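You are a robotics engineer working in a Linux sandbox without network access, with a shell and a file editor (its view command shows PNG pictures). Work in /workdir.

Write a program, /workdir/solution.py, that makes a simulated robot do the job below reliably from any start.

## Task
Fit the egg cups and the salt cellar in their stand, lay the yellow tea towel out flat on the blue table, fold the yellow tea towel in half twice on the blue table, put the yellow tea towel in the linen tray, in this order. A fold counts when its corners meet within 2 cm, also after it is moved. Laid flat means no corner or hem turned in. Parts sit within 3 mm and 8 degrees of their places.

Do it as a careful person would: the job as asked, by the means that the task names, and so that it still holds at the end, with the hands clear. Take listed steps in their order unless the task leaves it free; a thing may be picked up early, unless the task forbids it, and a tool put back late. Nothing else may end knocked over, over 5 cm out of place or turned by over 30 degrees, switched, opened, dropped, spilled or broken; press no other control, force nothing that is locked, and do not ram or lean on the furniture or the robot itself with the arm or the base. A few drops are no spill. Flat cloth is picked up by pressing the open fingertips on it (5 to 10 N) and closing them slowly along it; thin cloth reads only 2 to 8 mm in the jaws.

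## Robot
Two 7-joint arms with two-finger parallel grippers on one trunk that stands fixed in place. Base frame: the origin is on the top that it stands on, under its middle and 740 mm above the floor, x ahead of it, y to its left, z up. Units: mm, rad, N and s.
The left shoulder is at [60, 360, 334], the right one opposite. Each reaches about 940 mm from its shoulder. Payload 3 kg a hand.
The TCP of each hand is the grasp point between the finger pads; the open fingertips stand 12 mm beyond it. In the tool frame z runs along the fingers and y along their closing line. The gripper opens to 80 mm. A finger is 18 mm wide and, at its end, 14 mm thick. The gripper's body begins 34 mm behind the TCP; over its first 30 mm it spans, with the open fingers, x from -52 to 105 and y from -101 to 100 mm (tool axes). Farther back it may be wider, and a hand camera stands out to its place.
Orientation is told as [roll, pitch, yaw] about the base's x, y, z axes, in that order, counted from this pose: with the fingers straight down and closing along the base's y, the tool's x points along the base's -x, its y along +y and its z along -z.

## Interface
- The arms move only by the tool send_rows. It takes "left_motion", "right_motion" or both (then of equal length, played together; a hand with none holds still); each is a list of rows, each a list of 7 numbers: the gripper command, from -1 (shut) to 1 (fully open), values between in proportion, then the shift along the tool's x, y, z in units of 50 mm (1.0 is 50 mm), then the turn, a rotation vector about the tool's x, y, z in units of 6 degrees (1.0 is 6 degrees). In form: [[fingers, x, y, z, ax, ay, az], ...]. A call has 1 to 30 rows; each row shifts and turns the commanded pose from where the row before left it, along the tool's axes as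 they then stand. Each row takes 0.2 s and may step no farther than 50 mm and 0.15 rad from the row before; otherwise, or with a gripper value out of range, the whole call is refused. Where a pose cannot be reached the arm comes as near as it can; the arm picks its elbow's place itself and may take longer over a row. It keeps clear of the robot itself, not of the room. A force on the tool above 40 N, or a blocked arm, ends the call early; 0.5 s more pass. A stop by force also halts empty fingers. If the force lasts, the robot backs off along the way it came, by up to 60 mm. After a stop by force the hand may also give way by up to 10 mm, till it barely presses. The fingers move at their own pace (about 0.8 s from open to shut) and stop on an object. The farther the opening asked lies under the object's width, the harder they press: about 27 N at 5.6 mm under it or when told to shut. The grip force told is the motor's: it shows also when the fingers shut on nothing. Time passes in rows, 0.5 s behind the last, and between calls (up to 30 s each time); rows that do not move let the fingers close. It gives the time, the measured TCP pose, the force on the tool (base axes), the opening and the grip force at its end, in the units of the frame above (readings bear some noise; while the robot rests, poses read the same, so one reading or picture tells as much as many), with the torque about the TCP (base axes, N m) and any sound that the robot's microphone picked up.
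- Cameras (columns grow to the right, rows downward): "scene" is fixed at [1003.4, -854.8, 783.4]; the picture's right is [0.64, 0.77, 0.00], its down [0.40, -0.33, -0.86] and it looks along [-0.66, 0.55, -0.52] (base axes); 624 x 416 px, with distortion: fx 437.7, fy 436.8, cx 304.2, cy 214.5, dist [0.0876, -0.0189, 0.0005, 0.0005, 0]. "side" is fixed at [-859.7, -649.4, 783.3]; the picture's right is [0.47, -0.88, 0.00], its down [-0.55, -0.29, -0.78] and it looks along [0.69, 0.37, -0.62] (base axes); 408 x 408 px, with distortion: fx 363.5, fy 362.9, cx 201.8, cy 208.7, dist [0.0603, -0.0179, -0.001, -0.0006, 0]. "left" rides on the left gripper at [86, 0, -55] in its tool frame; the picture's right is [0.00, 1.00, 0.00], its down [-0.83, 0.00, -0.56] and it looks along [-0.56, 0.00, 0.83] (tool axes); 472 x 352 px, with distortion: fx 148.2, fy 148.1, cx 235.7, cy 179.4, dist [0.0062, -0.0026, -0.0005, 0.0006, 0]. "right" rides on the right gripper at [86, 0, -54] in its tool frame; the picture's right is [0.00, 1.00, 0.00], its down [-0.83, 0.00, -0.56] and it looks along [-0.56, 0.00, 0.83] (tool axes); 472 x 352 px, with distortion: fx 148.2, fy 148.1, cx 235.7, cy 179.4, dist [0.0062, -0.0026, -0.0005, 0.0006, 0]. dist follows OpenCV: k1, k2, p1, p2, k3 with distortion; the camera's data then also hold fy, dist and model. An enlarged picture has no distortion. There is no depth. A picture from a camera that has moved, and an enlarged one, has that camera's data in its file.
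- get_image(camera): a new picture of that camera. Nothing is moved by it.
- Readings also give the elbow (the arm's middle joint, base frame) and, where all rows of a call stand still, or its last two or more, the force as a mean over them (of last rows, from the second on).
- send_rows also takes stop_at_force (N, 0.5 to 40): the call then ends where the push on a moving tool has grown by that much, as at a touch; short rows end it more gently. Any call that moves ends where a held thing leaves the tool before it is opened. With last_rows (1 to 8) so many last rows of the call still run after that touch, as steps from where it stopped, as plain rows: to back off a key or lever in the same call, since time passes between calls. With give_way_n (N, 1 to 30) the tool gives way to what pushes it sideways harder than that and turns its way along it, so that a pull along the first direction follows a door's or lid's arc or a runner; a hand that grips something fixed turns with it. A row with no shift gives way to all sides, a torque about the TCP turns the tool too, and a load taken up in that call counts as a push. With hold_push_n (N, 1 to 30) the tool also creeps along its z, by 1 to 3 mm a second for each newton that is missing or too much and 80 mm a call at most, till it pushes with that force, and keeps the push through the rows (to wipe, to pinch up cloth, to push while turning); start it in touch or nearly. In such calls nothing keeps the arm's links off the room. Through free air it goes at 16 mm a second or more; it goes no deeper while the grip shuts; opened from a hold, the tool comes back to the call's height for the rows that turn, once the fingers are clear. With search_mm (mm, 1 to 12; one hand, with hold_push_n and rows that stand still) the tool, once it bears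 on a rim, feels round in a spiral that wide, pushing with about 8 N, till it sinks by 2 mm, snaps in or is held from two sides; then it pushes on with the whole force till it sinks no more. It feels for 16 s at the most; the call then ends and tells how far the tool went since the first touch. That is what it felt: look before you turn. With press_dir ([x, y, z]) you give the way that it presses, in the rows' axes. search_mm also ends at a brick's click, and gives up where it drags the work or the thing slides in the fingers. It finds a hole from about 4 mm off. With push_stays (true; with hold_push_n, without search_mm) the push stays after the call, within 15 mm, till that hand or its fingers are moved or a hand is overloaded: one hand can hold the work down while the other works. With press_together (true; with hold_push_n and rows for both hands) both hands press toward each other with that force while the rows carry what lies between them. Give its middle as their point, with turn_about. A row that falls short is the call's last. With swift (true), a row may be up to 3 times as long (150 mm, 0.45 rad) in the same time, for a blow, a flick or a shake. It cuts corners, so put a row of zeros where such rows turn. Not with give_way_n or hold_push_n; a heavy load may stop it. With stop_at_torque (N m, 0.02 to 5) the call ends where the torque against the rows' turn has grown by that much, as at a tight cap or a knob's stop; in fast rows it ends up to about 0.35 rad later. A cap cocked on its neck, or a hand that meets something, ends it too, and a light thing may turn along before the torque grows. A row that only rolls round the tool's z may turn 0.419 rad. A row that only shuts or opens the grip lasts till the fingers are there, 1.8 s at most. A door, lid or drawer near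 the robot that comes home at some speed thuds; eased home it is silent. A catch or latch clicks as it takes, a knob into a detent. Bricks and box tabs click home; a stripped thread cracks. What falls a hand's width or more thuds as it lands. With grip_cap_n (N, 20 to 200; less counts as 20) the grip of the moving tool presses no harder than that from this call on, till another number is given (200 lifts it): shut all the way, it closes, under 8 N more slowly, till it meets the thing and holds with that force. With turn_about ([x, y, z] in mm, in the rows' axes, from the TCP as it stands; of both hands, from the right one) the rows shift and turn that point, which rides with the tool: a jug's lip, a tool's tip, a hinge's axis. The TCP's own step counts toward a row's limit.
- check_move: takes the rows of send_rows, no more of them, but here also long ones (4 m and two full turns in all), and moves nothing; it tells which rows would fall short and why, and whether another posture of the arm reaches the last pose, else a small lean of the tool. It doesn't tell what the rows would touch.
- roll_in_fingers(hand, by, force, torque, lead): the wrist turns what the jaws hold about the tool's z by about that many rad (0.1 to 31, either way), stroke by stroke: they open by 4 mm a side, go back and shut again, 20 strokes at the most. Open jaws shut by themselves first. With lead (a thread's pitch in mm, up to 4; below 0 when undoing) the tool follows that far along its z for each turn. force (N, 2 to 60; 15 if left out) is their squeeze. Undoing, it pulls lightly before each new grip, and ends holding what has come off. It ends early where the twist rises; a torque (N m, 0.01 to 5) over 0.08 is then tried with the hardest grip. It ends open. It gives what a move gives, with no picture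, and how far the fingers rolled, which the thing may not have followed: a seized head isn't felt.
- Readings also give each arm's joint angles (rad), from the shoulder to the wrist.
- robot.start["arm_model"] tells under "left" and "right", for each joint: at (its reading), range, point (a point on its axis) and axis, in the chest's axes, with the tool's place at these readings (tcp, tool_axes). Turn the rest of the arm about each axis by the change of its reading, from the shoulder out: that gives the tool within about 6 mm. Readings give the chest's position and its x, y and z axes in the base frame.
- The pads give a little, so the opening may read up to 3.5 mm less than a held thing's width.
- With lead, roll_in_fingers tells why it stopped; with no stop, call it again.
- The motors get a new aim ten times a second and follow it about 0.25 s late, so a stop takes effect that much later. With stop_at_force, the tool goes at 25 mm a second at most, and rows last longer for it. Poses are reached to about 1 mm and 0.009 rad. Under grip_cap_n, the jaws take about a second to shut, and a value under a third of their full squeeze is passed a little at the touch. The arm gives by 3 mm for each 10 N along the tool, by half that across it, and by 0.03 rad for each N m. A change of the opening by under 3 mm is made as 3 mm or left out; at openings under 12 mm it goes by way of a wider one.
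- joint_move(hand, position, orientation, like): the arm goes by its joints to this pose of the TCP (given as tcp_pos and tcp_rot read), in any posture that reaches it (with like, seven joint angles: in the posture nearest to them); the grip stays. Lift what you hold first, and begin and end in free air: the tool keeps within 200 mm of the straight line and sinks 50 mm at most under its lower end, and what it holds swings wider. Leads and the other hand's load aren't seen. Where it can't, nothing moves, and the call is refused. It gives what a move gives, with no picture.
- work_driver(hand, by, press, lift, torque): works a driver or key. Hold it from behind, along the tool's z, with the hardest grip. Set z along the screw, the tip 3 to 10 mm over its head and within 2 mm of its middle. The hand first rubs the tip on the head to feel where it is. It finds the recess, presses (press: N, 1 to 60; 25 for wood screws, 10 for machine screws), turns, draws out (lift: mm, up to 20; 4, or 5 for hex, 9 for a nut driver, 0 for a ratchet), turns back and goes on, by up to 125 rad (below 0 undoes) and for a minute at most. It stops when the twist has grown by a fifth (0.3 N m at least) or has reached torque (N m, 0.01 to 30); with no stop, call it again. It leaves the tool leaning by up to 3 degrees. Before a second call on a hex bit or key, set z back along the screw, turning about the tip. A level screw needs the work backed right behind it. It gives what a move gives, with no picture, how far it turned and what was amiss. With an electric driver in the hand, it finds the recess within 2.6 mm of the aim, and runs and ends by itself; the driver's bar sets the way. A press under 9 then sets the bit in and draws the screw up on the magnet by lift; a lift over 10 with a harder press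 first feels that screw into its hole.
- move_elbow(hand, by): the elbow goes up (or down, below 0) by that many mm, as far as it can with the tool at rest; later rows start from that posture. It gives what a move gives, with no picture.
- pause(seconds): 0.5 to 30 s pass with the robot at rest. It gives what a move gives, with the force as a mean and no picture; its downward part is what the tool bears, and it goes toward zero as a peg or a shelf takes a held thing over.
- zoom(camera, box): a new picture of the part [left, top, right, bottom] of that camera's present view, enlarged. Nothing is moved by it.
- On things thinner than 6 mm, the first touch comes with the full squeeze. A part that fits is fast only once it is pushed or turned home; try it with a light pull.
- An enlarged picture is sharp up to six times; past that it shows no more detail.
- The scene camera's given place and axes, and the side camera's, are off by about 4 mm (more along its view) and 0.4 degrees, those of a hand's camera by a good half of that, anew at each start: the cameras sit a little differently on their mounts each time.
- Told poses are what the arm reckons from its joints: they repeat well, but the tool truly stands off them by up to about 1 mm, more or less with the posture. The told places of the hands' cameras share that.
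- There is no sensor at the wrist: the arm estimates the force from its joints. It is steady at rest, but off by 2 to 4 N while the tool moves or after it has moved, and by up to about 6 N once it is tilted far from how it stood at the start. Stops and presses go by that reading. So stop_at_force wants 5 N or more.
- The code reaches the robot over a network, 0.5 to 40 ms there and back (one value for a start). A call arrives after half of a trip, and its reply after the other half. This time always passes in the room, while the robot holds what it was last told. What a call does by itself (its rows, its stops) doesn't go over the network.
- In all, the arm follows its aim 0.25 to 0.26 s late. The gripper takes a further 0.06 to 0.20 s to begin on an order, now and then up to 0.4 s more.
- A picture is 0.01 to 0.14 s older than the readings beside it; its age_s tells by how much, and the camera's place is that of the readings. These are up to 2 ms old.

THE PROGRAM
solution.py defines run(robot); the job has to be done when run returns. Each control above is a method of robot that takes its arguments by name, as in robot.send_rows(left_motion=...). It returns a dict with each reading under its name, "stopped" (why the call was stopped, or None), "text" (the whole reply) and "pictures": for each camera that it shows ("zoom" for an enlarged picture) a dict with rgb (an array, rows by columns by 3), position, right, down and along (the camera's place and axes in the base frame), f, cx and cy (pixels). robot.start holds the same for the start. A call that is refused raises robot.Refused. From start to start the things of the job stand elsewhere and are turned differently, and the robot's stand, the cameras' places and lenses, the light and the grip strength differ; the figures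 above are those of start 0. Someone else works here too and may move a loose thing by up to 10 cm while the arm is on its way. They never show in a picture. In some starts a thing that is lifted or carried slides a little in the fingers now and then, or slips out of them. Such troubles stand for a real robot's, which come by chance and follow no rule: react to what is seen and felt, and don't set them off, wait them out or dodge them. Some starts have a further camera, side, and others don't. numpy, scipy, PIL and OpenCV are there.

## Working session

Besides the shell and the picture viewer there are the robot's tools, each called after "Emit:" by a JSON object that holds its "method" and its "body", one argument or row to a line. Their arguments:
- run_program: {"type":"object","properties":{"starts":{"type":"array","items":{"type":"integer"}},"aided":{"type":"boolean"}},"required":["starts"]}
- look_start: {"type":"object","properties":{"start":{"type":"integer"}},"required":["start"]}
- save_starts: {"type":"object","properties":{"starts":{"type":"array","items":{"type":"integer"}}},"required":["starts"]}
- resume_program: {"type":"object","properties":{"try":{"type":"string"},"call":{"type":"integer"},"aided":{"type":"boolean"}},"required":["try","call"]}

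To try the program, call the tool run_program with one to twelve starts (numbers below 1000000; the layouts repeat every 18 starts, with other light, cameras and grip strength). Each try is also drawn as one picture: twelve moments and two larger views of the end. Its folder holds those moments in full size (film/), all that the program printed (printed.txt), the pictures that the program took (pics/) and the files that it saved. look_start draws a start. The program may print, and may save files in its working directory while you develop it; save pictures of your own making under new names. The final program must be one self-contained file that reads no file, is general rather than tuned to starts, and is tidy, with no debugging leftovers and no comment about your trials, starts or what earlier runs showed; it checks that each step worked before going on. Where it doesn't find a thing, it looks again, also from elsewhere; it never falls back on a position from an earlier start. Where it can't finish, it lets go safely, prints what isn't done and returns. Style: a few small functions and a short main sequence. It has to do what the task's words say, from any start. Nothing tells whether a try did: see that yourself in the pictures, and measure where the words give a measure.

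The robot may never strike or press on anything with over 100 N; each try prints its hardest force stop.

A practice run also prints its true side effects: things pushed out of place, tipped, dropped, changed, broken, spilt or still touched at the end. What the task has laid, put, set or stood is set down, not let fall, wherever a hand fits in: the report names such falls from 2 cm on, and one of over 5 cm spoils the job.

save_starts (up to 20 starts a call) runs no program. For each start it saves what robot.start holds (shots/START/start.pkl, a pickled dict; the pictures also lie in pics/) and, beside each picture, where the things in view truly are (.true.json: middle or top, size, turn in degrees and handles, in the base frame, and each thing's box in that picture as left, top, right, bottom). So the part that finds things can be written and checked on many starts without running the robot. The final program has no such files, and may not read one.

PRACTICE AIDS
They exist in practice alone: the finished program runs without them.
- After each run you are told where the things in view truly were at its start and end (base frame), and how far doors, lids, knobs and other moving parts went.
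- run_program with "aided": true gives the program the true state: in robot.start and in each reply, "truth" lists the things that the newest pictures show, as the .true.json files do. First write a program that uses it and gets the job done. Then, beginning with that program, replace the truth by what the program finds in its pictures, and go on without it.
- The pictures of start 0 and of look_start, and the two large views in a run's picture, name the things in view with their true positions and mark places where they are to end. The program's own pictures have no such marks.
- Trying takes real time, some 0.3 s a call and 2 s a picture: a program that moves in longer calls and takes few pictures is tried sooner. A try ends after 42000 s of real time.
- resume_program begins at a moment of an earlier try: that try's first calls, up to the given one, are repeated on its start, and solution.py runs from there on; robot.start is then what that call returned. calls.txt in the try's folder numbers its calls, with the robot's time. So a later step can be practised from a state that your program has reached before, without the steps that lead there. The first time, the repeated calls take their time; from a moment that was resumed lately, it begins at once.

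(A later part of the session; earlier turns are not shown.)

```bash
cd /workdir/dev; cat parts/c_vision.py parts/d_table.py parts/e1_reach.py
```

```text
# ---------------------------------------------------------------- pictures

CAMERA_PLACE = np.array([86.0, 0.0, -55.0])
CAMERA_AXES = np.array([[0.0, 1.0, 0.0], [-0.83, 0.0, -0.56], [-0.56, 0.0, 0.83]])


class View:
    """A picture, as brightness, warmth (red over blue) and yellowness (green over the two), all logarithmic."""

    def __init__(self, picture, state, hand=None):
        self.position = np.array(picture["position"], float)
        self.axes = np.array([picture[key] for key in ("right", "down", "along")], float)
        self.matrix = np.array([picture["f"], picture.get("fy", picture["f"]), picture["cx"], picture["cy"]])
        self.dist = np.array(picture.get("dist", np.zeros(5)), float)
        red, green, blue = np.moveaxis(np.log(picture["rgb"] + np.float32(6)), -1, 0)
        self.colour = np.dstack([(red + green + blue) / 3, red - blue, 2 * green - red - blue]).astype(np.float32)
        self.size = np.array(red.shape[::-1])
        self.nearness = self.hiding(state, hand)

    def pixels(self, points):
        local = (np.asarray(points, float) - self.position) @ self.axes.T
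        flat = local[..., :2] / np.maximum(local[..., 2:], 1e-3)
        r2 = np.minimum(dot(flat, flat), 6.0)
        return flat * (1 + self.dist[0] * r2 + self.dist[1] * r2 ** 2) * self.matrix[:2] + self.matrix[2:]

    def hiding(self, state, hand):
        """For each pixel, one over the distance of the arm or the mast that it shows."""
        balls = [arm_balls(h, state[h + "_joint angles"])[:-len(HAND_BALLS) - 2 if h == hand else None] for h in HANDS]
        balls = np.vstack(balls + [MAST_BALLS] + [foot_balls(h) for h in HANDS])
        grid = np.dstack(np.meshgrid(*[np.arange(0, n, 4.0) + 1.5 for n in self.size]))
        rays = unit(lifted((grid - self.matrix[2:]) / self.matrix[:2], 1.0) @ self.axes)
        way = balls[:, :3] - self.position
        hits = rays @ way.T > np.sqrt(np.maximum(length(way) ** 2 - balls[:, 3] ** 2, 1.0))
        nearness = (hits / np.maximum(length(way) - balls[:, 3] / 2, 1.0)).max(-1)
        if hand:
            x, y, z = np.moveaxis(rays @ Rotation.from_euler("xyz", state[hand + "_tcp_rot"]).as_matrix() @ DOWN, -1, 0)
            nearness[(-x > 1.05 * z) & (abs(y) < -0.8 * x) | (-x > 2.0 * z)] = 1.0
        return cv2.resize(nearness.astype(np.float32), tuple(self.size), interpolation=cv2.INTER_LINEAR)

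    def sample(self, points):
        """The colours at a grid of points, and which of them can be seen."""
        at = np.clip(self.pixels(points), -9, 9999).astype(np.float32).reshape(len(points), -1, 2)
        colour = cv2.remap(self.colour, at, None, cv2.INTER_LINEAR, borderMode=cv2.BORDER_REPLICATE)
        nearness = cv2.remap(self.nearness, at, None, cv2.INTER_LINEAR, borderValue=1.0).reshape(points.shape[:-1])
        return colour.reshape(points.shape), nearness * length(points - self.position) < 1


def zoomed(rig, camera, pixels, size):
    """A picture that is enlarged to those pixels of a camera's view."""
    pixels = np.clip(pixels, 0, size)
    half = np.clip(size * max(np.ptp(pixels, axis=0) / size) / 2 + size / 100, size / 12, size / 2)
    middle = np.clip((pixels.min(0) + pixels.max(0)) / 2, half, size - half)
    picture = rig.call("zoom", camera=camera, box=np.r_[middle - half, middle + half].round().tolist())["pictures"]["zoom"]
    return View(picture, rig.state, camera if camera in HANDS else None)


def look(rig, hand, points=None):
    """A picture by a hand's camera: whole, or enlarged to the given points."""
    if points is None:
        return View(rig.call("get_image", camera=hand)["pictures"][hand], rig.state, hand)
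    lens, tool = rig.robot.start["pictures"][hand], rig.measured(hand)
    local = ((points - tool[:3]) @ axes_of(tool) - CAMERA_PLACE) @ CAMERA_AXES.T
    pixels = local[:, :2] / np.maximum(local[:, 2:], 1.0) * lens["f"] + [lens["cx"], lens["cy"]]
    return zoomed(rig, hand, pixels, np.array(lens["rgb"].shape[1::-1]))


def fixed_views(rig, points):
    """Pictures by the cameras that are fixed in the room, enlarged to the given points."""
    views = []
    for camera in set(rig.robot.start["pictures"]) - set(HANDS):
        lens = View(rig.robot.start["pictures"][camera], rig.state)
        views.append(zoomed(rig, camera, lens.pixels(points), lens.size))
    return views


def inside(points, centre, angle, half):
    """How far points lie inside a rectangle."""
    return (half - abs(turned(points - centre, -angle))).min(-1)


class Box:
    """A rectangular thing: its half sides, the heights of its rim, and whether it is warmer than what is round it."""

    def __init__(self, half, heights, warm):
        self.half, self.heights, self.sign = np.array(half), heights, 1.0 if warm else -1.0
        self.step = self.half.min() / 16
        self.normals = np.repeat([(1.0, 0.0), (0.0, 1.0), (-1.0, 0.0), (0.0, -1.0)], 30, axis=0)
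        self.outline = (self.normals + across(self.normals) * np.tile(np.linspace(-0.85, 0.85, 30), 4)[:, None]) * self.half

    def edges(self, views, centre, angle, width):
        """How plainly its edges show at that place, and what share of them is in view."""
        points, normals = centre + turned(self.outline, angle), turned(self.normals, angle)
        probes = points[:, None] + normals[:, None] * width * np.array([-1.5, -1, -0.5, 0.5, 1, 1.5])[:, None]
        total, counts = 0.0, 0
        for view in views:
            facing = dot(view.position[:2] - points, normals) > 0
            colour, seen = view.sample(lifted(probes, np.where(facing, *self.heights)))
            total += (seen.all(1) * np.tanh(self.sign * (colour[:, :3, 1] - colour[:, 3:, 1]).mean(1) / 0.6)).sum()
            counts += seen.all(1)
        return total / max(counts.sum(), 40), (counts > 0).mean()

    def fit(self, views, centre, angle):
        """Its middle and its turn, from a near guess, and how plainly it shows there."""
        size = self.half.mean()
        place = np.r_[centre, angle * size]
        for width in self.step * np.array([1.2, 0.35]):
            place = optimize.minimize(
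                lambda v: -self.edges(views, v[:2], v[2] / size, width)[0], place, method="Nelder-Mead",
                options={"initial_simplex": place + np.eye(4, 3) * width, "xatol": width / 20, "fatol": 1e-3}).x
        plain, share = self.edges(views, place[:2], place[2] / size, self.step)
        return place[:2], place[2] / size, plain * min(1.0, share / 0.5)

    def find(self, views, allowed):
        """Like fit, without a guess. allowed tells at which points, and with which turn, its middle may be."""
        grid = lattice((-800, -1100), (1300, 1100), self.step)
        samples = [view.sample(lifted(grid, self.heights[1])) for view in views]
        warmth = sum(seen * np.clip((colour[..., 1] - 0.15) / 0.2, -1, 1) for colour, seen in samples)
        warmth = (self.sign * warmth / np.sqrt(np.maximum(sum(seen for _, seen in samples), 1))).astype(np.float32)
        reach = (int(length(self.half) / self.step) + 5) * self.step
        patch = lattice((-reach, -reach), (reach + 1, reach + 1), self.step)
        found = []
        for angle in np.radians(np.arange(-90, 90 if np.ptp(self.half) else 0, 4.0)):
            depth = inside(patch, 0.0, angle, self.half) / self.step
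            kernel = np.select([depth > 3, depth > -3], [0.25, np.clip(2 * depth, -1, 1)]).astype(np.float32)
            score = np.where(allowed(grid, angle), cv2.filter2D(warmth, -1, kernel, borderType=cv2.BORDER_CONSTANT), -np.inf)
            found.append((score.max(), *grid.reshape(-1, 2)[score.argmax()], angle))
        _, x, y, angle = max(found)
        return self.fit(views, (x, y), angle)


# ---------------------------------------------------------------- the table

TABLE_HALF = np.array([375.0, 625.0])
TRAY_HALF = np.array([162.5, 117.5])
TABLE = Box(TABLE_HALF, (-25.0, 0.0), False)
TRAY = Box(TRAY_HALF, (12.0, 30.0), True)
STAND = Box((66.0, 66.0), (0.0, 16.0), True)


def tip_drop(p):
    """How far the fingertips stand under the TCP."""
    return 12 * np.cos(length(p[..., 4:])) + 9 * np.sin(abs(dot(p[..., 4:], heading(p[..., 3]))[..., 0]))


def strain(hand, poses):
    """By how much poses leave the arm too folded, too stretched, or with its elbow far behind the shoulder."""
    along = axes_of(poses)[..., 2]
    flange = poses[..., :3] - HAND * along - SHOULDER[hand]
    wrist = flange - WRIST * unit(flange - dot(flange, along) * along)
    span = length(wrist)
    bend = np.arccos(np.clip((span ** 2 + 327 ** 2 - 393 ** 2) / (654 * span), -1, 1))
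    elbow = 327 * np.cos(np.arctan2(wrist[..., 2], length(wrist[..., :2])) + bend)
    return np.maximum(0, np.maximum(236 - span, span - 675)) + np.maximum(0, -110 - elbow)


class Table:
    """The blue table, with a frame of its own: x toward its front edge, y along it to the left."""

    def __init__(self, centre, angle):
        self.centre, self.angle = np.asarray(centre, float), angle
        self.obstacles = MAST_BALLS
        self.tray = self.stand = None
        self.eased = np.zeros(2)
        self.shunned = {h: [] for h in HANDS}
        self.failed_takes = []

    @property
    def axes(self):
        return np.array([heading(self.angle), across(heading(self.angle))])

    def set_front(self, left, right):
        """Moves the frame a little, so that the front edge goes through two of its points."""
        middle, way = self.at((left + right) / 2), (left - right) @ self.axes
        self.angle = angle_of(-across(way))
        self.centre = middle - np.array([TABLE_HALF[0], (left[1] + right[1]) / 2]) @ self.axes

    def at(self, xy):
        return self.centre + np.asarray(xy, float) @ self.axes

    def of(self, point):
        return (np.asarray(point, float)[..., :2] - self.centre) @ self.axes.T

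    def pose(self, hand, xy, z, yaw, free=False, lean=(0.0, 0.0)):
        """A pose with no more lean, beside the given one, than the arm needs: along its heading or, if free, along the arm."""
        xy = self.at(xy)
        yaw = wrist_yaw(hand, xy, yaw + self.angle)
        leans = np.arange(-0.62 - min(z, 200) / 500, 0.36 + min(z, 400) / 450, 0.02).round(2)
        leans = np.r_[0.0, leans]
        poses = np.tile(pose(xy, z, yaw), (len(leans), 1))
        poses[:, 4:] = leans[:, None] * heading(bearing(hand, xy) if free else yaw) + np.asarray(lean) @ self.axes
        crowding = np.maximum(0, 8 - gap(hand_balls(poses[:, :3], axes_of(poses)), self.obstacles))
        return poses[np.argmin(strain(hand, poses) + 3 * crowding + 10 * abs(leans))]

    def pair(self, centre, span, z, turn=0.0):
        """Poses of the hands face to face: side by side, or after a quarter turn with the left one nearer."""
        way = heading(np.pi / 2 + turn) * span / 2
        poses = {h: self.pose(h, centre + SIDE[h] * way, z, turn - SIDE[h] * np.pi / 2, z > 100 or centre[0] > 300) for h in HANDS}
        return {h: p if span > 260 or p[4:].any() else np.r_[p[:4], 0.08 * heading(p[3])] for h, p in poses.items()}


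def find_table(rig):
    """The table, on which both arms stand, and the tray on it."""
    views = [View(picture, rig.state, name if name in HANDS else None) for name, picture in rig.robot.start["pictures"].items()]
    centre, angle, _ = TABLE.find(views, lambda grid, angle: np.minimum(
        *[inside(SHOULDER[h][:2], grid, angle, TABLE_HALF) for h in HANDS]) > 20)
    table = Table(centre, angle)
    centre, angle, _ = TRAY.find(views, lambda grid, _: inside(table.of(grid), 0, 0, TABLE_HALF) > 100)
    table.tray = table.of(centre), wrap(angle - table.angle, 0, np.pi)
    return table


def follow(rig, pairs, step=48.0):
    rig.go({h: [pair[h] for pair in pairs] for h in pairs[0]}, step)


def lift(rig, table, hands, z, step=48.0):
    """Takes hands straight up, if they are lower than that."""
    low = [h for h in hands if rig.aim[h][2] < z - 1]
    poses = {h: table.pose(h, table.of(rig.aim[h]), z, rig.aim[h][3] - table.angle) for h in low}
    if low:
        rig.go({h: [np.r_[p[:3], rig.aim[h][3], p[4:]]] for h, p in poses.items()}, step)


def swing(rig, hand, goal, radius, z):
    """Takes a hand to a pose on an arc round its own foot."""
    start = rig.aim[hand]
    first, last = bearing(hand, start), bearing(hand, goal)
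    shares = np.linspace(0, 1, int(abs(last - first) / 0.45) + 2)[1:-1]
    lean = np.clip((z - 450) / 550, 0, 0.55)
    arc = [pose(SHOULDER[hand][:2] + heading(b) * radius, z, start[3] + (goal[3] - start[3]) * k, heading(b) * lean)
           for k, b in zip(shares, first + (last - first) * shares)]
    rig.go({hand: arc + [goal]})
    rig.raise_elbows([hand])


def top_view(views, points):
    """The colours at a grid of points, each from the views that look down on it most steeply, less the table's."""
    total, weights = 0.0, 1e-12
    for view in views:
        colour, seen = view.sample(points)
        if seen.sum() > 50:
            bare = seen & (colour[..., 1] < np.percentile(colour[seen, 1], 15) + 0.1)
            weight = seen * unit(view.position - points)[..., 2] ** 12
            total, weights = total + weight[..., None] * (colour - np.median(colour[bare], axis=0)), weights + weight
    return (total / np.atleast_3d(weights) + np.zeros(points.shape)).astype(np.float32), weights > 1e-9


def disc(radius):
    return cv2.getStructuringElement(cv2.MORPH_ELLIPSE, (2 * radius + 1, 2 * radius + 1))


def main_part(mask, weights):
    """The connected part of a mask that has the most weight, with its holes filled."""
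    labels, count = ndimage.label(mask)
    if not count:
        return mask > 0
    return ndimage.binary_fill_holes(labels == 1 + np.argmax(ndimage.sum(weights, labels, range(1, count + 1))))


# ---------------------------------------------------------------- finding ways for an arm

YAWS = np.radians(np.arange(0, 360, 15.0))
RESTS = {"left": ((130.0, 380.0), 400.0, -np.pi / 2), "right": ((-30.0, -850.0), 460.0, -2.0)}


def joints_of(rig, hand):
    return np.array(rig.state[hand + "_joint angles"])


def awkwardness(joints):
    """A cost for postures that are twisted or near the ends of the joints' ranges."""
    room = np.minimum(joints - JOINT_LOW, JOINT_HIGH - joints)
    return 4 * abs(joints[..., 2]) + 2 * abs(joints[..., 4]) + 300 * (np.maximum(0, 0.3 - room) ** 2).sum(-1)


class Space:
    """The room that one arm has, with the other one in a given posture and with things on the table."""

    def __init__(self, table, hand, other_joints, things=()):
        self.table, self.hand = table, hand
        self.feet = np.vstack([foot_balls(h) for h in HANDS] + [(*SHOULDER[h][:2], 60.0, 98.0) for h in HANDS])
        other = arm_balls(OTHER[hand], other_joints) + [0, 0, 0, 26]
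        self.fixed = np.vstack([table.obstacles, other, *things])

    def clearance(self, joints, floor=0.0):
        """How near the arm comes, in these postures, to anything; the walls behind the table included."""
        balls = arm_balls(self.hand, joints)
        walls = ((TABLE_HALF + [80, 35] - self.table.of(balls) * [-1, 1]).min(-1) - balls[..., 3])[..., 2:].min(-1)
        top = (balls[..., :-4, 2] - balls[..., :-4, 3]).min(-1) - floor
        return np.min([gap(balls[..., 2:, :], self.fixed), gap(balls[..., 9:, :], self.feet), walls, top,
                       gap(balls[..., 11:, :], balls[..., :4, :])], axis=0)

    def best_postures(self, ways, margin=24.0):
        """For each list of poses: the best posture for the first, from which the others can follow, and its cost."""
        last_joint = np.linspace(JOINT_LOW[6] + 0.1, JOINT_HIGH[6] - 0.1, max(56, 1500 // len(ways)))
        joints = postures(self.hand, ways, last_joint).swapaxes(1, 2)
        able = ((joints > JOINT_LOW + 0.05) & (joints < JOINT_HIGH - 0.05)).all((2, 3)) & (abs(joints[..., 2]) < 1.2).all(2)
        costs = np.full(able.shape, np.inf)
        crowding = 58 * np.maximum(0, 1 - self.clearance(joints[able]) / margin) ** 2
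        failures = np.exp(-3 * length(joints[able][:, :1] - np.reshape(self.table.shunned[self.hand], (-1, 7))) ** 2).sum(-1)
        costs[able] = (awkwardness(joints[able]) + crowding).max(-1) + 60 * failures
        return joints[np.arange(len(ways)), costs.argmin(-1), 0], costs.min(-1)

    def over(self, xy, z, yaw):
        """A posture with the hand pointing down over a point of the table's frame, and its cost."""
        joints, costs = self.best_postures(np.array([[pose(self.table.at(xy), z, y)] for y in YAWS]))
        best = np.argmin(costs + 8 * abs(wrap(YAWS - yaw - self.table.angle)))
        return joints[best], costs[best]

    def way(self, start, goal, attempt=0):
        """Postures that lead from one to another with the hand high, pointing down and clear of everything; or None."""
        ends = np.array([start, goal])
        (places, tools, _), rooms = links(self.hand, ends), self.clearance(ends, 45.0)
        tilt = max(-0.5, tools[:, 2, 2].max() + 0.06)

        def free(first, second, count=14):
            joints = np.linspace(first, second, count)
            tcp, axes, _ = links(self.hand, joints)
            wanted = np.minimum(22, (rooms - 4 + length(tcp[..., None, :] - places) / 8).min(-1))
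            high = tcp[..., 2] > np.minimum(155, (places[:, 2] - 6 + length(tcp[..., None, :] - places) / 12).min(-1))
            return ((self.clearance(joints, 45.0) > wanted) & (axes[..., 2, 2] < tilt) & high).all(0)

        if not attempt and free(start, goal, 30):
            return [goal]
        way = grow_way(start, goal, free)
        return way and shortened(way, free)


def grow_way(start, goal, free):
    """A list of postures from one to another, by legs that are free: two trees of them grow till they meet."""
    trees = [[start]], [[goal]]
    for spread in np.linspace(0.4, 2.0, 14):
        for tree in trees:
            aims = start + (goal - start) * RANDOM.uniform(-0.1, 1.1, (240, 1))
            aims += RANDOM.normal(size=aims.shape) * [1, 1, 0.6, 1, 0.6, 1, 1] * RANDOM.uniform(0.2, spread, (240, 1))
            tips = np.array([way[-1] for way in tree])
            roots = length(aims[:, None] - tips).argmin(1)
            steps = unit(aims - tips[roots]) * RANDOM.uniform(0.2, 1.0, (240, 1))
            vias = np.clip(tips[roots] + steps, JOINT_LOW + 0.1, JOINT_HIGH - 0.1)
            tree += [tree[k] + [via] for k, via, able in zip(roots, vias, free(tips[roots], vias, 8)) if able]
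        first, second = [np.array([way[-1] for way in tree]) for tree in trees]
        mates = length(first[:, None] - second).argmin(1)
        close = np.argsort(length(first - second[mates]))[:120]
        ways = [trees[0][k] + trees[1][mates[k]][::-1] for k in close[free(first[close], second[mates[close]], 20)]]
        if ways:
            return min(ways, key=lambda way: length(np.diff(way, axis=0)).sum())
    return None


def shortened(way, free):
    """A way without its start, and without the postures that can be left out; one between its ends stays."""
    way, kept = np.array(way), [0]
    while kept[-1] < len(way) - 1:
        later = np.arange(kept[-1] + 1, len(way) - (kept == [0] and len(way) > 2))
        kept.append(later[free(way[kept[-1]], way[later], 30)].max(initial=later[0]))
    return list(way[kept[1:]])


def present_space(rig, table, hand):
    return Space(table, hand, joints_of(rig, OTHER[hand]))


def step_to(rig, hand, joints, splits=2):
    """Takes an arm to a posture by its joints, in several legs if need be. Tells whether it got there."""
    tcp, axes, _ = links(hand, joints)
    angles = Rotation.from_matrix(axes @ DOWN).as_euler("xyz")
    try:
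        reply = rig.call("joint_move", hand=hand, position=tcp.tolist(), orientation=angles.tolist(), like=joints.tolist())
    except Trouble:
        halfway = (joints_of(rig, hand) + joints) / 2
        return splits > 0 and step_to(rig, hand, halfway, splits - 1) and step_to(rig, hand, joints, splits - 1)
    rig.aim[hand], rig.last_posture[hand] = rig.measured(hand, bearing(hand, tcp) - 0.785 * SIDE[hand]), joints
    return length(rig.aim[hand][:3] - tcp) < 10


def withdraw(rig, hand, poses):
    """Takes a hand back up through poses or, if its arm is blocked, by the joints to the posture that it came from."""
    try:
        rig.go({hand: poses}, step=24.0)
    except Trouble:
        if not step_to(rig, hand, rig.last_posture[hand]):
            raise


def travel(rig, table, hand, goal):
    """Takes an arm to a posture. Tells whether there was a way."""
    for attempt in range(3):
        way = present_space(rig, table, hand).way(joints_of(rig, hand), goal, attempt)
        if way and all(step_to(rig, hand, joints) for joints in way):
            return True
    return False


def hover(rig, table, hand, xy, z, yaw):
    """Takes a hand, pointing down, over a point of the table's frame. Tells whether there was room for it."""
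    joints, cost = present_space(rig, table, hand).over(xy, z, yaw)
    return cost < 20 and travel(rig, table, hand, joints)


def straighten(rig, table, hands=HANDS):
    """Brings arms whose elbows have wandered back into their best postures."""
    rig.raise_elbows(hands)
    for h in hands:
        if abs(joints_of(rig, h)[2]) > 0.3:
            joints, costs = present_space(rig, table, h).best_postures(rig.aim[h][None, None])
            if costs[0] < 60 and (not rig.holds(h) or length(joints[0] - joints_of(rig, h)) < 1.6):
                travel(rig, table, h, joints[0])


def rest_posture(table, hand):
    return Space(table, hand, np.zeros(7)).over(*RESTS[hand])[0]


def rest(rig, table, hand):
    """Takes an arm out of the other's way."""
    goal = rest_posture(table, hand)
    if rig.aim[hand][2] < 90:
        rig.move({hand: [shifted(rig.aim[hand], dz=110 - rig.aim[hand][2])]}, step=24.0)
    for _ in range(3):
        if length(joints_of(rig, hand) - goal) < 0.2 or travel(rig, table, hand, goal):
            return
        rig.move({hand: [shifted(rig.aim[hand], *(-40 * axes_of(rig.aim[hand])[:, 2]))]})
    raise Trouble(f"the {hand} arm finds no way to its rest")


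def pitched(xy, z, yaw, pitch):
    return pose(xy, z, yaw, pitch * heading(yaw))
```

```bash
cd /workdir/dev; cat parts/e2_parts.py
```

```text
# ---------------------------------------------------------------- seeing the cups and the salt cellar

def probe(view, grid, floor, offsets):
    """The colours at points set off from a grid: away from the camera, to its left and up. Also, where all are seen."""
    away = unit(grid - view.position[:2])[..., None, :]
    offsets = np.asarray(offsets, float)
    points = grid[..., None, :] + away * offsets[:, :1] + across(away) * offsets[:, 1:2]
    colour, seen = view.sample(lifted(points, floor + offsets[:, 2]))
    return colour, seen.all(-1)


def rings(radii, z, angles):
    return np.vstack([lifted(radius * heading(angles), z) for radius in radii])


def evenly(scores):
    """The mean of scores, less something for their being uneven."""
    return np.maximum(0, scores.mean(-1) - scores.std(-1) / 2)


def cup_score(view, grid, floor):
    """How much each point looks like the place of an egg cup: a white rim that is darker within."""
    colour, seen = probe(view, grid, floor, rings((17.5, 21.5, 26), 52, np.arange(12) * np.pi / 6))
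    inner, rim, outer = np.split(colour, 3, axis=-2)
    paler = np.tanh(np.minimum(rim[..., 0] - inner[..., 0], length((rim - outer)[..., :2])) / 0.2)
    return np.where(seen, evenly(paler) * (abs(rim[..., 1:].mean(-2)).max(-1) < 0.4), np.nan)


def salt_score(view, grid, floor):
    """How much each point looks like the place of the salt cellar: a barrel, bluer than the table, under a metal cap."""
    barrel = [(-14, 0, 33), (-13, 0, 43), (-12, 0, 51), (-10, 7, 48), (-10, -7, 48), (-11, 8, 38), (-11, -8, 38)]
    beside = [(0, v, z) for v in (-19, 19) for z in (22, 32, 42)]
    foot_and_cap = [(-19, 0, 0), (-16, 9, 0), (-16, -9, 0), (-11, 0, 62), (-9, 6, 61), (-9, -6, 61)]
    colour, seen = probe(view, grid, floor, barrel + beside + foot_and_cap)
    around = colour[..., 7:, 1].reshape(*seen.shape, 4, 3).mean(-1).min(-1, keepdims=True)
    around = np.minimum(around, np.percentile(view.colour[..., 1], 20) + 0.1 + 0.3 * (floor > 0))
    return np.where(seen, np.tanh((around - colour[..., :7, 1]).mean(-1) / 0.3), np.nan)


def flanks(outline, out):
    """Points that far outside a part's outline: along it from its foot, to the side, and toward the camera."""
    return np.array([(z, side * (radius + out), 0.0) for z, radius in outline for side in (-1, 1)])


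def hoop(z, radius):
    """Such points round the side of a part that faces the camera."""
    return np.insert(radius * heading(np.pi / 2 + np.linspace(-0.9, 0.9, 5)), 0, z, axis=1)


def contrast(first, second, enough):
    return np.tanh(length((first - second)[..., :2] * [0.5, 1.0]) / enough)


def warmer(first, second):
    return np.tanh((first - second)[..., 1] / 0.35)


def lying_cup_score(colours):
    """How much the colours at such points look like an egg cup: a white bowl with a blue band, and a foot."""
    outline = ((3, 15.5), (25, 16), (31, 19), (37, 20.5))
    inner = colours(flanks(outline, -4))
    edges = contrast(inner, colours(flanks(outline, 4)), 0.25) * (abs(inner[..., 1]) < 0.5)
    return evenly(edges) * np.maximum(0, warmer(colours(hoop(37, 20.5)), colours(hoop(44.5, 22))).mean(-1))


def lying_salt_score(colours):
    """How much the colours at such points look like the salt cellar: a blue barrel that ends in a grey dome."""
    outline = ((4, 12.5), (18, 14), (32, 14.5), (52, 11.5))
    inner = colours(flanks(outline, -3.5))
    barrel = evenly(warmer(colours(flanks(outline, 3.5)), inner)) * (inner[..., 1].mean(-1) < -0.35)
    foot = warmer(*[colours([(z, 0, -12), (z, 0, 12)]).max(-2) for z in (-3, 3)])
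    neck = warmer(colours(hoop(61, 11)), colours(hoop(53, 11.5))).mean(-1)
    dome = contrast(*[colours(lifted(radius * heading(np.linspace(-1.2, 1.2, 7)) + [59, 0])) for radius in (8, 14)], 0.15)
    return barrel * 0.2 * (1 + foot + neck + 2 * evenly(dome))


def axis_of(lie):
    """The axis of a part that lies. A lie is its middle, the heading from its foot to its top, and the rise of that."""
    return lifted(heading(lie[..., 3]) * np.cos(lie[..., 4:]), np.sin(lie[..., 4]))


@dataclasses.dataclass(eq=False)
class Kind:
    """A kind of part: how it is told and how surely, where it is gripped, its radii, and how it comes to lie."""
    name: str
    score: object
    lying_score: object
    doubt: float
    height: float
    grip: float
    opening: float
    radius: float
    foot: float
    hole: float
    lying_height: float
    lying_rise: float

    def find(self, views, grid, floor):
        """The points of a grid where such a part stands in all the views that show them; the plainest first."""
        maps = np.array([self.score(view, grid, floor) for view in views])
        found = []
        for view, scores in zip(views, np.nan_to_num(maps)):
            while scores.max() > 0.45:
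                near = length(grid - grid.reshape(-1, 2)[scores.argmax()])
                weights = np.maximum(0, scores - 0.85 * scores.max()) * (near < 15)
                xy = (grid * weights[..., None]).sum((0, 1)) / weights.sum()
                support = np.nanmean([scores.max(), *maps[:, near < 12].max(-1)])
                if support > 0.45:
                    found.append((support - length(xy - view.position[:2]) / 3000, xy))
                scores[near < 46] = 0
        return [xy for _, xy in sorted(found, key=lambda sighting: -sighting[0])]

    def rate(self, view, lies):
        """How much a view shows such a part in these lies; NaN where it cannot tell."""
        axis = axis_of(lies)
        side = unit(np.cross(axis, lies[..., :3] - view.position))
        frame = np.stack([axis, side, np.cross(axis, side)], -2)

        def colours(points):
            colour, seen = view.sample(lies[..., None, :3] + (np.array(points) - [self.height / 2, 0, 0]) @ frame)
            return np.where(seen[..., None], colour, np.nan)

        return self.lying_score(colours)

    def find_lying(self, views, grid, floor):
        """The lies in which such a part shows at points of a grid; the plainest first."""
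        middles = lifted(grid, floor + self.lying_height)
        busy = ndimage.morphological_gradient(top_view(views, middles)[0][..., 1], 9) > 0.3
        lies = np.stack([lifted(lifted(middles, turn), self.lying_rise) for turn in YAWS], -2)
        maps = np.zeros((len(views), *lies.shape[:-1]))
        maps[:, busy] = [self.rate(view, lies[busy]) for view in views] if busy.any() else 0
        scores = ndimage.maximum_filter(np.nan_to_num(maps), (1, 3, 3, 1)).sum(0) / np.maximum(np.isfinite(maps).sum(0), 2)
        found = []
        while scores.max() > (0.22 if self is CUP else 0.3):
            found.append(lies.reshape(-1, 5)[scores.argmax()])
            scores[length(grid - found[-1][:2]) < 36] = 0
        return found

    def fit_lying(self, views, guess):
        """The lie, near a guess or its reverse, that fits the views best, and how plainly it shows in them."""
        lies = guess + np.outer((0, np.pi), (0, 0, 0, 1, 0))
        for spread in (1.0, 0.6, 0.4, 0.25, 0.15, 0.08):
            lies = RANDOM.choice(lies, 8000) + RANDOM.normal(size=(8000, 5)) * spread * [10, 10, 6, 0.3, 0.3]
            scores = np.nan_to_num([self.rate(view, lies) for view in views]).mean(0)
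            lies = lies[np.argsort(-scores)[:50]]
        return np.median(lies[np.cos(lies[:, 3] - lies[0, 3]) > 0], axis=0), scores.max()


CUP = Kind("an egg cup", cup_score, lying_cup_score, doubt=4.5, height=52.0, grip=45.0, opening=66.0,
           radius=24.0, foot=16.0, hole=17.5, lying_height=19.0, lying_rise=0.12)
SALT = Kind("the salt cellar", salt_score, lying_salt_score, doubt=7.0, height=70.0, grip=62.0, opening=52.0,
            radius=16.0, foot=12.5, hole=14.0, lying_height=14.0, lying_rise=-0.08)
STAND_TOP, HOLE_FLOOR = 16.0, 8.0
OUTLOOKS = [("right", 0.0), ("right", -0.9), ("right", 1.2), ("left", 0.0), ("left", 0.5), ("right", 0.5), ("right", -0.45)]


def round_edge(view, guess, reach, z, radius, spread, weights=None):
    """The middle of a round edge, told from its side toward the camera: by any change, or by these weights of colour."""
    grid = lattice(guess - reach, guess + reach, reach / 24)
    colour, _ = probe(view, grid, z, rings((radius - 0.5, radius + 0.5), 0, np.pi + np.linspace(-spread, spread, 25)))
    change = np.subtract(*np.split(colour, 2, axis=-2))
    scores = np.tanh((length(change[..., :2]) if weights is None else change @ weights) / 0.15).mean(-1)
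    return grid.reshape(-1, 2)[ndimage.gaussian_filter(scores, 1).argmax()]


def square(xy, reach, z):
    return lifted(xy + QUARTERS * reach, z)


def holes_of(stand, kind):
    centre, angle = stand
    return centre + turned(QUARTERS * 40 if kind is CUP else np.zeros((1, 2)), angle)


def nearest(points, xy):
    return points[np.argmin(length(points - xy))]


class Part:
    """A part that stands on a floor of some height or, with a lie, has fallen over."""

    def __init__(self, kind, xy, floor=0.0, lie=None):
        self.kind, self.xy, self.floor, self.lie = kind, xy, floor, lie

    def along(self, z):
        """The point of its axis that far from its foot."""
        if self.lie is None:
            return lifted(self.xy, self.floor + z)
        return self.lie[:3] + (z - self.kind.height / 2) * axis_of(self.lie)

    def balls(self):
        radius = self.kind.radius
        return np.array([(*self.along(z), radius) for z in (radius, self.kind.height + 3 - radius)])


class Setting:
    """The stand and the parts that sit in it, stand elsewhere or have fallen over, as far as the views show them."""

    def __init__(self, table, views, salt_seated):
        def off_tray(points):
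            return inside(table.of(points), *table.tray, TRAY_HALF) < -20

        def add(candidates, count):
            for part in candidates:
                apart = all(length(part.xy - p.xy) > 35 + 8 * (part.lie is not None and part.kind is p.kind) for p in parts)
                if sum(p.kind is part.kind for p in parts) < count and off_tray(part.xy) and apart:
                    parts.append(part)

        *self.stand, plain = STAND.find(views, lambda g, _: (inside(table.of(g), 0, 0, TABLE_HALF) > 40) & off_tray(g))
        grid = table.at(lattice((-260, -615), (370, 200), 2.0))
        parts = [Part(SALT, self.stand[0], HOLE_FLOOR)] if salt_seated else []
        add(self.standing(CUP, views, grid), 4)
        if len(views) > 2:
            add(self.lying(CUP, views, grid[::2, ::2]), 4)
            add(self.lying(SALT, views, grid[::2, ::2]), 1)
        add(self.standing(SALT, views, grid), 1)
        self.seated = [p for p in parts if p.floor == HOLE_FLOOR]
        self.fallen = [p for p in parts if p.lie is not None]
        self.loose = [p for p in parts if p not in self.seated + self.fallen]
        self.whole = plain > 0.3 and len(parts) == 5

    def on_stand(self, points):
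        return inside(points, *self.stand, STAND.half) > 0

    def standing(self, kind, views, grid):
        for xy in kind.find(views, grid, HOLE_FLOOR * self.on_stand(grid)[..., None]):
            in_hole = length(holes_of(self.stand, kind) - xy).min() < kind.doubt + 4
            yield Part(kind, xy, HOLE_FLOOR + 3 * (kind is SALT) if in_hole else STAND_TOP * self.on_stand(xy))

    def lying(self, kind, views, grid):
        return [Part(kind, lie[:2], lie=lie) for lie in kind.find_lying(views, grid, STAND_TOP * self.on_stand(grid))]

    def others(self, part=None):
        return [p for p in self.seated + self.fallen + self.loose if p is not part]

    def things(self, but=None):
        return [p.balls() for p in self.others(but)]

    def hole_for(self, part):
        """The free hole that is nearest to a part on the stand, else to the right arm's foot; or None."""
        free = [hole for hole in holes_of(self.stand, part.kind) if all(length(hole - p.xy) > 38 for p in self.others(part))]
        return nearest(np.array(free), part.xy if part.floor else SHOULDER["right"][:2]) if free else None


def survey_parts(rig, table, attempt, salt_seated):
    """Looks at the parts from more and more sides, till all are found. Only a close look tells if the salt sits well."""
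    field = [(x, y) for x in (-150 - 50 * bool(attempt), 380) for y in (-600, 150 * bool(attempt))]
    field, views = lifted(table.at(field)), []
    for k in np.roll(range(len(OUTLOOKS)), attempt // 2):
        hand, turn = OUTLOOKS[k]
        foot = table.of(SHOULDER[hand])
        spot = foot + 310 * heading(angle_of(np.array([100.0, -200.0]) - foot) + turn)
        rest(rig, table, OTHER[hand])
        if hover(rig, table, hand, spot, 380, angle_of(table.of(SHOULDER["right"]) - spot)):
            views.append(look(rig, hand, field))
            setting = Setting(table, views, salt_seated)
            if setting.whole and (not attempt or not setting.loose or len(views) > 2):
                return setting
    return Setting(table, views + fixed_views(rig, field), salt_seated)
```

```bash
cd /workdir/dev; cat parts/e3_fit.py
```

```text
# ---------------------------------------------------------------- fitting the parts in their stand

PITCHES = np.array([0.0, 0.2, -0.2, 0.4, -0.4, 0.6, -0.6, 0.8, -0.8, -1.0])
FITTING_PITCHES = 4
NEAREST_HOLE = 160.0
STAND_LIMIT = np.array([320.0, -298.0])
SURVEYS = 16
# Where a hole is sought in turn: ahead of where the camera sees it, and to the left of that.
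NUDGES = [(0, 0), (1.7, 0), (-1.7, 0), (0.5, 1.6), (0.5, -1.6), (3.2, 0), (-3.2, 0)]
LYING_GRIP = 43.0
# For taking a part that lies: whether the hand's camera looks toward its top (1) or its foot (-1), and the hand's pitch.
LYING_TAKES = list(itertools.product((1, -1), (0.4, 0.25, 0.0, -0.4, -0.8)))


class Reach:
    """A way for a hand to come down on a point: its pose there, its posture above, and what that costs."""

    def __init__(self, hand, low, joints, cost, anew):
        self.hand, self.low, self.joints, self.cost, self.anew = hand, low, joints, cost, anew

    def approach(self, rig, table):
        """Brings the hand above the point, with another heading if the first will not do. Tells whether it could."""
        rest(rig, table, OTHER[self.hand])
        for _ in range(3):
            if travel(rig, table, self.hand, self.joints):
                self.low[3] = wrap(self.low[3], rig.aim[self.hand][3])
                if rig.can({self.hand: [self.low]}):
                    return True
            self.shun(table)
            other = self.anew()
            if other.cost > self.cost + 45:
                break
            self.low, self.joints = other.low, other.joints
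        return False

    def shun(self, table):
        table.shunned[self.hand] = table.shunned[self.hand][-7:] + [self.joints]


def backed(low):
    """A pose above another, from which the fingers point at it."""
    return shifted(low, dz=80.0) - np.concatenate([85 * axes_of(low)[..., :2, 2], 0 * low[..., 2:]], -1)


def straight(low):
    return [shifted(low, dz=80.0), low, backed(low)]


def slanting(low):
    return [backed(low), low - np.pad(25 * axes_of(low)[..., 2], ((0, 0), (0, 3))), low]


def sideways(low):
    return [low + np.pad(80 * across(heading(low[:, 3])), ((0, 0), (0, 4))), low]


def fan(xy, z, pitches):
    return np.array([[pitched(xy, z, yaw, pitch) for yaw in YAWS] for pitch in pitches])


def alike(poses, other):
    return (length((poses - other)[:, :3]) < 9) & (abs(axes_of(poses) - axes_of(other)).max((1, 2)) < 0.1)


def reaches(rig, table, hand, rows, things, path=straight, margin=24.0):
    """For each row of poses, the best way for a hand to come to one of them by that kind of path."""
    low = rows.reshape(-1, 6)
    space = Space(table, hand, rest_posture(table, OTHER[hand]), things)
    joints, costs = space.best_postures(np.stack(path(low), 1), margin)
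    costs += np.nan_to_num(abs(joints[:, 6] - joints_of(rig, hand)[6]) + joints[:, 0] ** 4 / 2) + 15 * length(low[:, 4:])
    costs += 1.5 * (low[:, 2] - low[:, 2].min()) + 70 * sum(alike(low, failed) for failed in table.failed_takes[-6:])
    best = costs.reshape(len(rows), -1).argmin(1) + np.arange(len(rows)) * rows.shape[1]
    return [Reach(hand, low[k].copy(), joints[k], costs[k], lambda row=row: reaches(rig, table, hand, row[None], things, path, margin)[0])
            for k, row in zip(best, rows)]


def come_to(rig, table, rows, things, path=straight):
    """Brings whichever hand is fittest to the beginning of a reach, and tells that; or None."""
    options = sorted((r for hand in HANDS for r in reaches(rig, table, hand, rows, things, path)), key=lambda r: r.cost)
    return next((r for r in options if r.cost < 160 and r.approach(rig, table)), None)


def free_spot(table, setting, part):
    """A bare place on the table that both hands reach with ease."""
    grid = lattice((100, -200), (320, 200), 10.0).reshape(-1, 2)
    others = [p.xy for p in setting.others(part)] + [*holes_of(setting.stand, CUP)]
    room = np.minimum(length(grid[:, None] - table.of(others)).min(1), 30 - inside(grid, *table.tray, TRAY_HALF))
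    return table.at(grid[np.argmin(length(grid - [200, -50]) + 5 * np.maximum(0, 130 - room))])


def standing_moves(rig, table, setting, part, hole):
    """Ways to take a part and bring it to a hole or, if that is too awkward, to a free spot; each with its cost."""
    kind, things, spot = part.kind, setting.things(part), free_spot(table, setting, part)
    for hand in HANDS:
        idle = 8 * (length(joints_of(rig, hand) - rest_posture(table, hand)) < 0.2)
        takes = reaches(rig, table, hand, fan(part.xy, part.floor + kind.grip, PITCHES), things, slanting)
        if hole is not None:
            puts = reaches(rig, table, hand, fan(hole, HOLE_FLOOR + kind.grip, PITCHES[:FITTING_PITCHES]), things)
            yield from ((take.cost + put.cost + idle, take, put, True) for take, put in zip(takes, puts))
        if length(spot - part.xy) > 40:
            puts = reaches(rig, table, hand, fan(spot, kind.grip, PITCHES), things)
            yield from ((take.cost + put.cost + idle + 40, take, put, False) for take, put in zip(takes, puts))


def slab(centre, angle, half, top):
    """Balls that cover the top of a low, rectangular thing."""
    return lifted(lifted(centre + turned(lattice(12 - half, half, 27.0).reshape(-1, 2), angle), top - 18), 19.0)


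def fallen_moves(rig, table, setting, part):
    """Ways to take a part that lies and to stand it on a free spot or, if that is too awkward, to lay it there."""
    (*xy, z), (turn, rise), spot = part.along(LYING_GRIP), part.lie[3:], free_spot(table, setting, part)
    things = [balls + [0, 0, 6, 4] for balls in setting.things(part)]
    things += [slab(*setting.stand, STAND.half, STAND_TOP), slab(table.at(table.tray[0]), table.tray[1] + table.angle, TRAY_HALF, 30.0)]
    plans = [(1.47, LYING_GRIP, 0, [0.0]), (part.kind.lying_rise, 24.0, 60, [0.0]), (rise, 24.0, 80, [-0.75, -0.4, 0.4, 0.75])]
    for hand, (final_rise, height, detour, skews) in itertools.product(HANDS, plans):
        rows = [[pitched(xy, max(z, least), turn + skew + np.pi * (side < 0), pitch) for least in (17.0, STAND_TOP + 15) for skew in skews]
                for side, pitch in LYING_TAKES]
        takes = reaches(rig, table, hand, np.array(rows), things, slanting, 10.0)
        pitches = [pitch + side * (final_rise - rise) for side, pitch in LYING_TAKES]
        puts = reaches(rig, table, hand, fan(spot, height, pitches), things, straight, 10.0)
        yield from ((take.cost + put.cost + detour, take, put, False) for take, put in zip(takes, puts))


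def look_closely(rig, hand, part, reach):
    """Where a part stands, if it is still within that reach of where it was seen."""
    view = look(rig, hand, square(part.xy, reach + 45, 30))
    found = part.kind.find([view], lattice(part.xy - reach, part.xy + reach, 0.6), part.floor)
    if not found:
        raise Trouble(f"{part.kind.name} is no longer where it was")
    return found[0]


def take_part(rig, part, reach):
    hand, low, high = reach.hand, reach.low, rig.aim[reach.hand]
    if part.lie is None:
        low[:2] = part.xy = look_closely(rig, hand, part, 28.0)
    rig.opening[hand] = part.kind.opening if part.lie is None else CUP.opening
    rig.go({hand: [shifted(low, *(-45 * axes_of(low)[:, 2]))]}, step=16.0)
    if rig.move({hand: [low]}, stop_at_force=10.0) and rig.aim[hand][2] > low[2] + 5:
        raise Trouble(f"the fingers met something on their way to {part.kind.name}")
    rig.grip([hand], 0.0)
    withdraw(rig, hand, [shifted(low, dz=14), high])
    check_part(rig, hand)


def check_part(rig, hand):
    if rig.width(hand) < 15 or not rig.holds(hand):
        raise Trouble("the part is not in the fingers")


def release_part(rig, hand, kind):
    """Opens the fingers and takes them up along their own line."""
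    low = rig.aim[hand] = rig.measured(hand)
    rig.grip([hand], min(rig.width(hand) + 12, kind.opening))
    withdraw(rig, hand, [shifted(low, dz=24), backed(low)])


def set_down(rig, hand, kind, low):
    """Lowers a part till it stands on whatever is under it."""
    rig.move({hand: [shifted(low, dz=14)]}, step=24.0, stop_at_force=12.0)
    rig.move({hand: [shifted(low, dz=-6)]}, step=3.0, stop_at_force=6.0)
    release_part(rig, hand, kind)


def refit_stand(rig, hand, setting):
    view = look(rig, hand, square(setting.stand[0], 90, STAND_TOP))
    centre, angle, plain = STAND.fit([view], *setting.stand)
    if plain < 0.25 or length(centre - setting.stand[0]) > 18:
        raise Trouble("the stand is no longer where it was")
    setting.stand = centre, angle
    return view


def seat_part(rig, setting, kind, reach):
    """Brings the foot of the part over its hole, by seeing the two together, and lowers it in."""
    hand, low, hang = reach.hand, reach.low, kind.grip
    view = refit_stand(rig, hand, setting)
    hole = round_edge(view, nearest(holes_of(setting.stand, kind), low[:2]), 6.0, STAND_TOP, kind.hole, 2.2, [-1.0, 0.0, 0.0])
    tcp = rig.measured(hand)
    offset = round_edge(look(rig, hand, square(tcp[:2], 30, tcp[2] - hang)), tcp[:2], 8.0, tcp[2] - hang, kind.foot, 1.3) - tcp[:2]
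    offset -= 0.75 * heading(low[3]) + 1.8 * low[4:]
    for nudge in NUDGES:
        above = np.r_[hole - offset, STAND_TOP + hang + 10, low[3:]]
        if rig.move({hand: [above]}, step=5.0, stop_at_force=12.0) and rig.aim[hand][2] > above[2] + 4:
            raise Trouble("something is in the way over the hole")
        check_part(rig, hand)
        hole = round_edge(look(rig, hand, square(hole, 30, STAND_TOP)), hole, 3.0, STAND_TOP, kind.hole, 1.2, [-1.0, 0.0, 0.0])
        aim = np.r_[hole - offset + turned(nudge, low[3]), STAND_TOP + hang + 3, low[3:]]
        rig.go({hand: [aim]}, step=4.0)
        rig.aim[hand] = rig.measured(hand)
        rig.move({hand: [aim, shifted(aim, dz=HOLE_FLOOR - STAND_TOP - 3.5)]}, step=2.0, stop_at_force=6.0)
        if rig.measured(hand)[2] - hang < HOLE_FLOOR + 3.5:
            setting.seated.append(Part(kind, nearest(holes_of(setting.stand, kind), hole), HOLE_FLOOR))
            return release_part(rig, hand, kind)
    raise Trouble(f"{kind.name} does not go into its hole")


def move_part(rig, table, setting, part, moves):
    """Carries out the best of such moves that has a free way. Tells whether there was one."""
    for cost, take, put, direct in sorted(moves, key=lambda move: move[0])[:14]:
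        space = Space(table, take.hand, rest_posture(table, OTHER[take.hand]))
        if cost < 200 and space.way(take.joints, put.joints) and take.approach(rig, table):
            break
    else:
        return False
    hand, kind = take.hand, part.kind
    try:
        take_part(rig, part, take)
        if not put.approach(rig, table):
            raise Trouble(f"the arm cannot bring {kind.name} to its place")
        check_part(rig, hand)
        if direct:
            setting.loose.remove(part)
            seat_part(rig, setting, kind, put)
            return True
    except Trouble:
        if rig.holds(hand) and take.approach(rig, table):
            set_down(rig, hand, kind, take.low)
        table.failed_takes.append(take.low)
        take.shun(table)
        put.shun(table)
        raise
    set_down(rig, hand, kind, put.low)
    part.xy, part.floor = put.low[:2], 0.0
    return True


def pick_up_fallen(rig, table, setting, part):
    """Sees from two places whether a part lies, and how; if so, takes it to a free spot. Tells whether it did."""
    reach = come_to(rig, table, backed(fan(part.xy, 70.0, (0.0, -0.3, -0.6))), setting.things(), sideways)
    if reach:
        rig.grip([reach.hand], 80.0)
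        views = [look(rig, reach.hand, square(part.xy, 70, 20))]
        rig.go({reach.hand: [reach.low]})
        views.append(look(rig, reach.hand, square(part.xy, 70, 20)))
        guesses = [p.lie for p in [part] + setting.lying(part.kind, views, lattice(part.xy - 39, part.xy + 40, 3.0)) if p.lie is not None]
        lie, plain = max((part.kind.fit_lying(views, guess) for guess in guesses[:2]), key=lambda fit: fit[1], default=(None, 0.0))
        if plain < 0.35 or abs(lie[4]) > 0.8:
            reach.shun(table)
            return False
        part.xy, part.lie = lie[:2], lie
    return part.lie is not None and move_part(rig, table, setting, part, fallen_moves(rig, table, setting, part))


def ease_stand(rig, table, setting):
    """Draws the stand a little aside, if its holes are too near an arm's foot or if it is in the towel's way."""
    (centre, angle), shifts = setting.stand, lattice((-110, -110), (111, 111), 2.0).reshape(-1, 2)
    nearness = NEAREST_HOLE - length(holes_of(setting.stand, CUP) + shifts[:, None] - SHOULDER["right"][:2]).min(1)
    faults = np.c_[length(shifts), nearness, length(table.eased + shifts) - 42, table.of(centre + shifts) - STAND_LIMIT]
    shift = shifts[np.argmin(np.maximum(0, faults) @ [1, 3, 5, 10, 10])]
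    if length(shift) < 8 or setting.seated:
        return
    for part in setting.loose:
        if inside(part.xy, centre + shift, angle, STAND.half) > -(35 if part.kind is CUP else 75):
            move_part(rig, table, setting, part, standing_moves(rig, table, setting, part, None))
    point = centre + 42 * heading(wrap(angle, angle_of(shift), np.pi / 2))
    reach = come_to(rig, table, fan(point, STAND_TOP + 13, [0.0]), setting.things())
    if reach:
        hand = reach.hand
        refit_stand(rig, hand, setting)
        rig.opening[hand] = 0.0
        rig.go({hand: [shifted(reach.low, dz=3)]}, step=16.0)
        rig.press({hand: 3.0})
        rig.move({hand: [shifted(rig.aim[hand], *shift)]}, step=4.0)
        drawn = (rig.measured(hand) - reach.low)[:2]
        rig.rise([hand], 110, step=24.0)
        rig.grip([hand], CUP.opening)
        setting.stand, table.eased = (centre + drawn, angle), table.eased + drawn
        refit_stand(rig, hand, setting)


def fit_parts(rig, table, setting):
    """Fits the parts that stand about: the cups first, and beginning with those nearest to the stand."""
    ease_stand(rig, table, setting)
    for _ in range(10):
        parts = sorted(setting.loose, key=lambda p: (-p.floor, p.kind is SALT, length(p.xy - setting.stand[0])))
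        if not any(move_part(rig, table, setting, p, standing_moves(rig, table, setting, p, setting.hole_for(p))) for p in parts):
            return


def fill_stand(rig, table):
    """Works on the parts, and looks at them anew, till all of them sit in their stand."""
    seated = []
    for attempt in range(SURVEYS):
        try:
            setting = survey_parts(rig, table, attempt, any(p.kind is SALT for p in seated))
            seated = setting.seated
            if len(seated) == 5:
                table.stand, table.obstacles = setting.stand, np.vstack([table.obstacles, *setting.things()])
                table.shunned = {h: [] for h in HANDS}
                return
            doubtful = [part for part in setting.loose if part.kind is SALT and attempt]
            if not any(pick_up_fallen(rig, table, setting, part) for part in setting.fallen + doubtful):
                fit_parts(rig, table, setting)
        except (Trouble, ValueError, IndexError) as trouble:
            print("Looking again, because", trouble)
            for hand in HANDS:
                if rig.aim[hand][2] < 120:
                    with contextlib.suppress(Trouble):
                        release_part(rig, hand, CUP)
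    raise Trouble("not all the parts sit in their stand")
```

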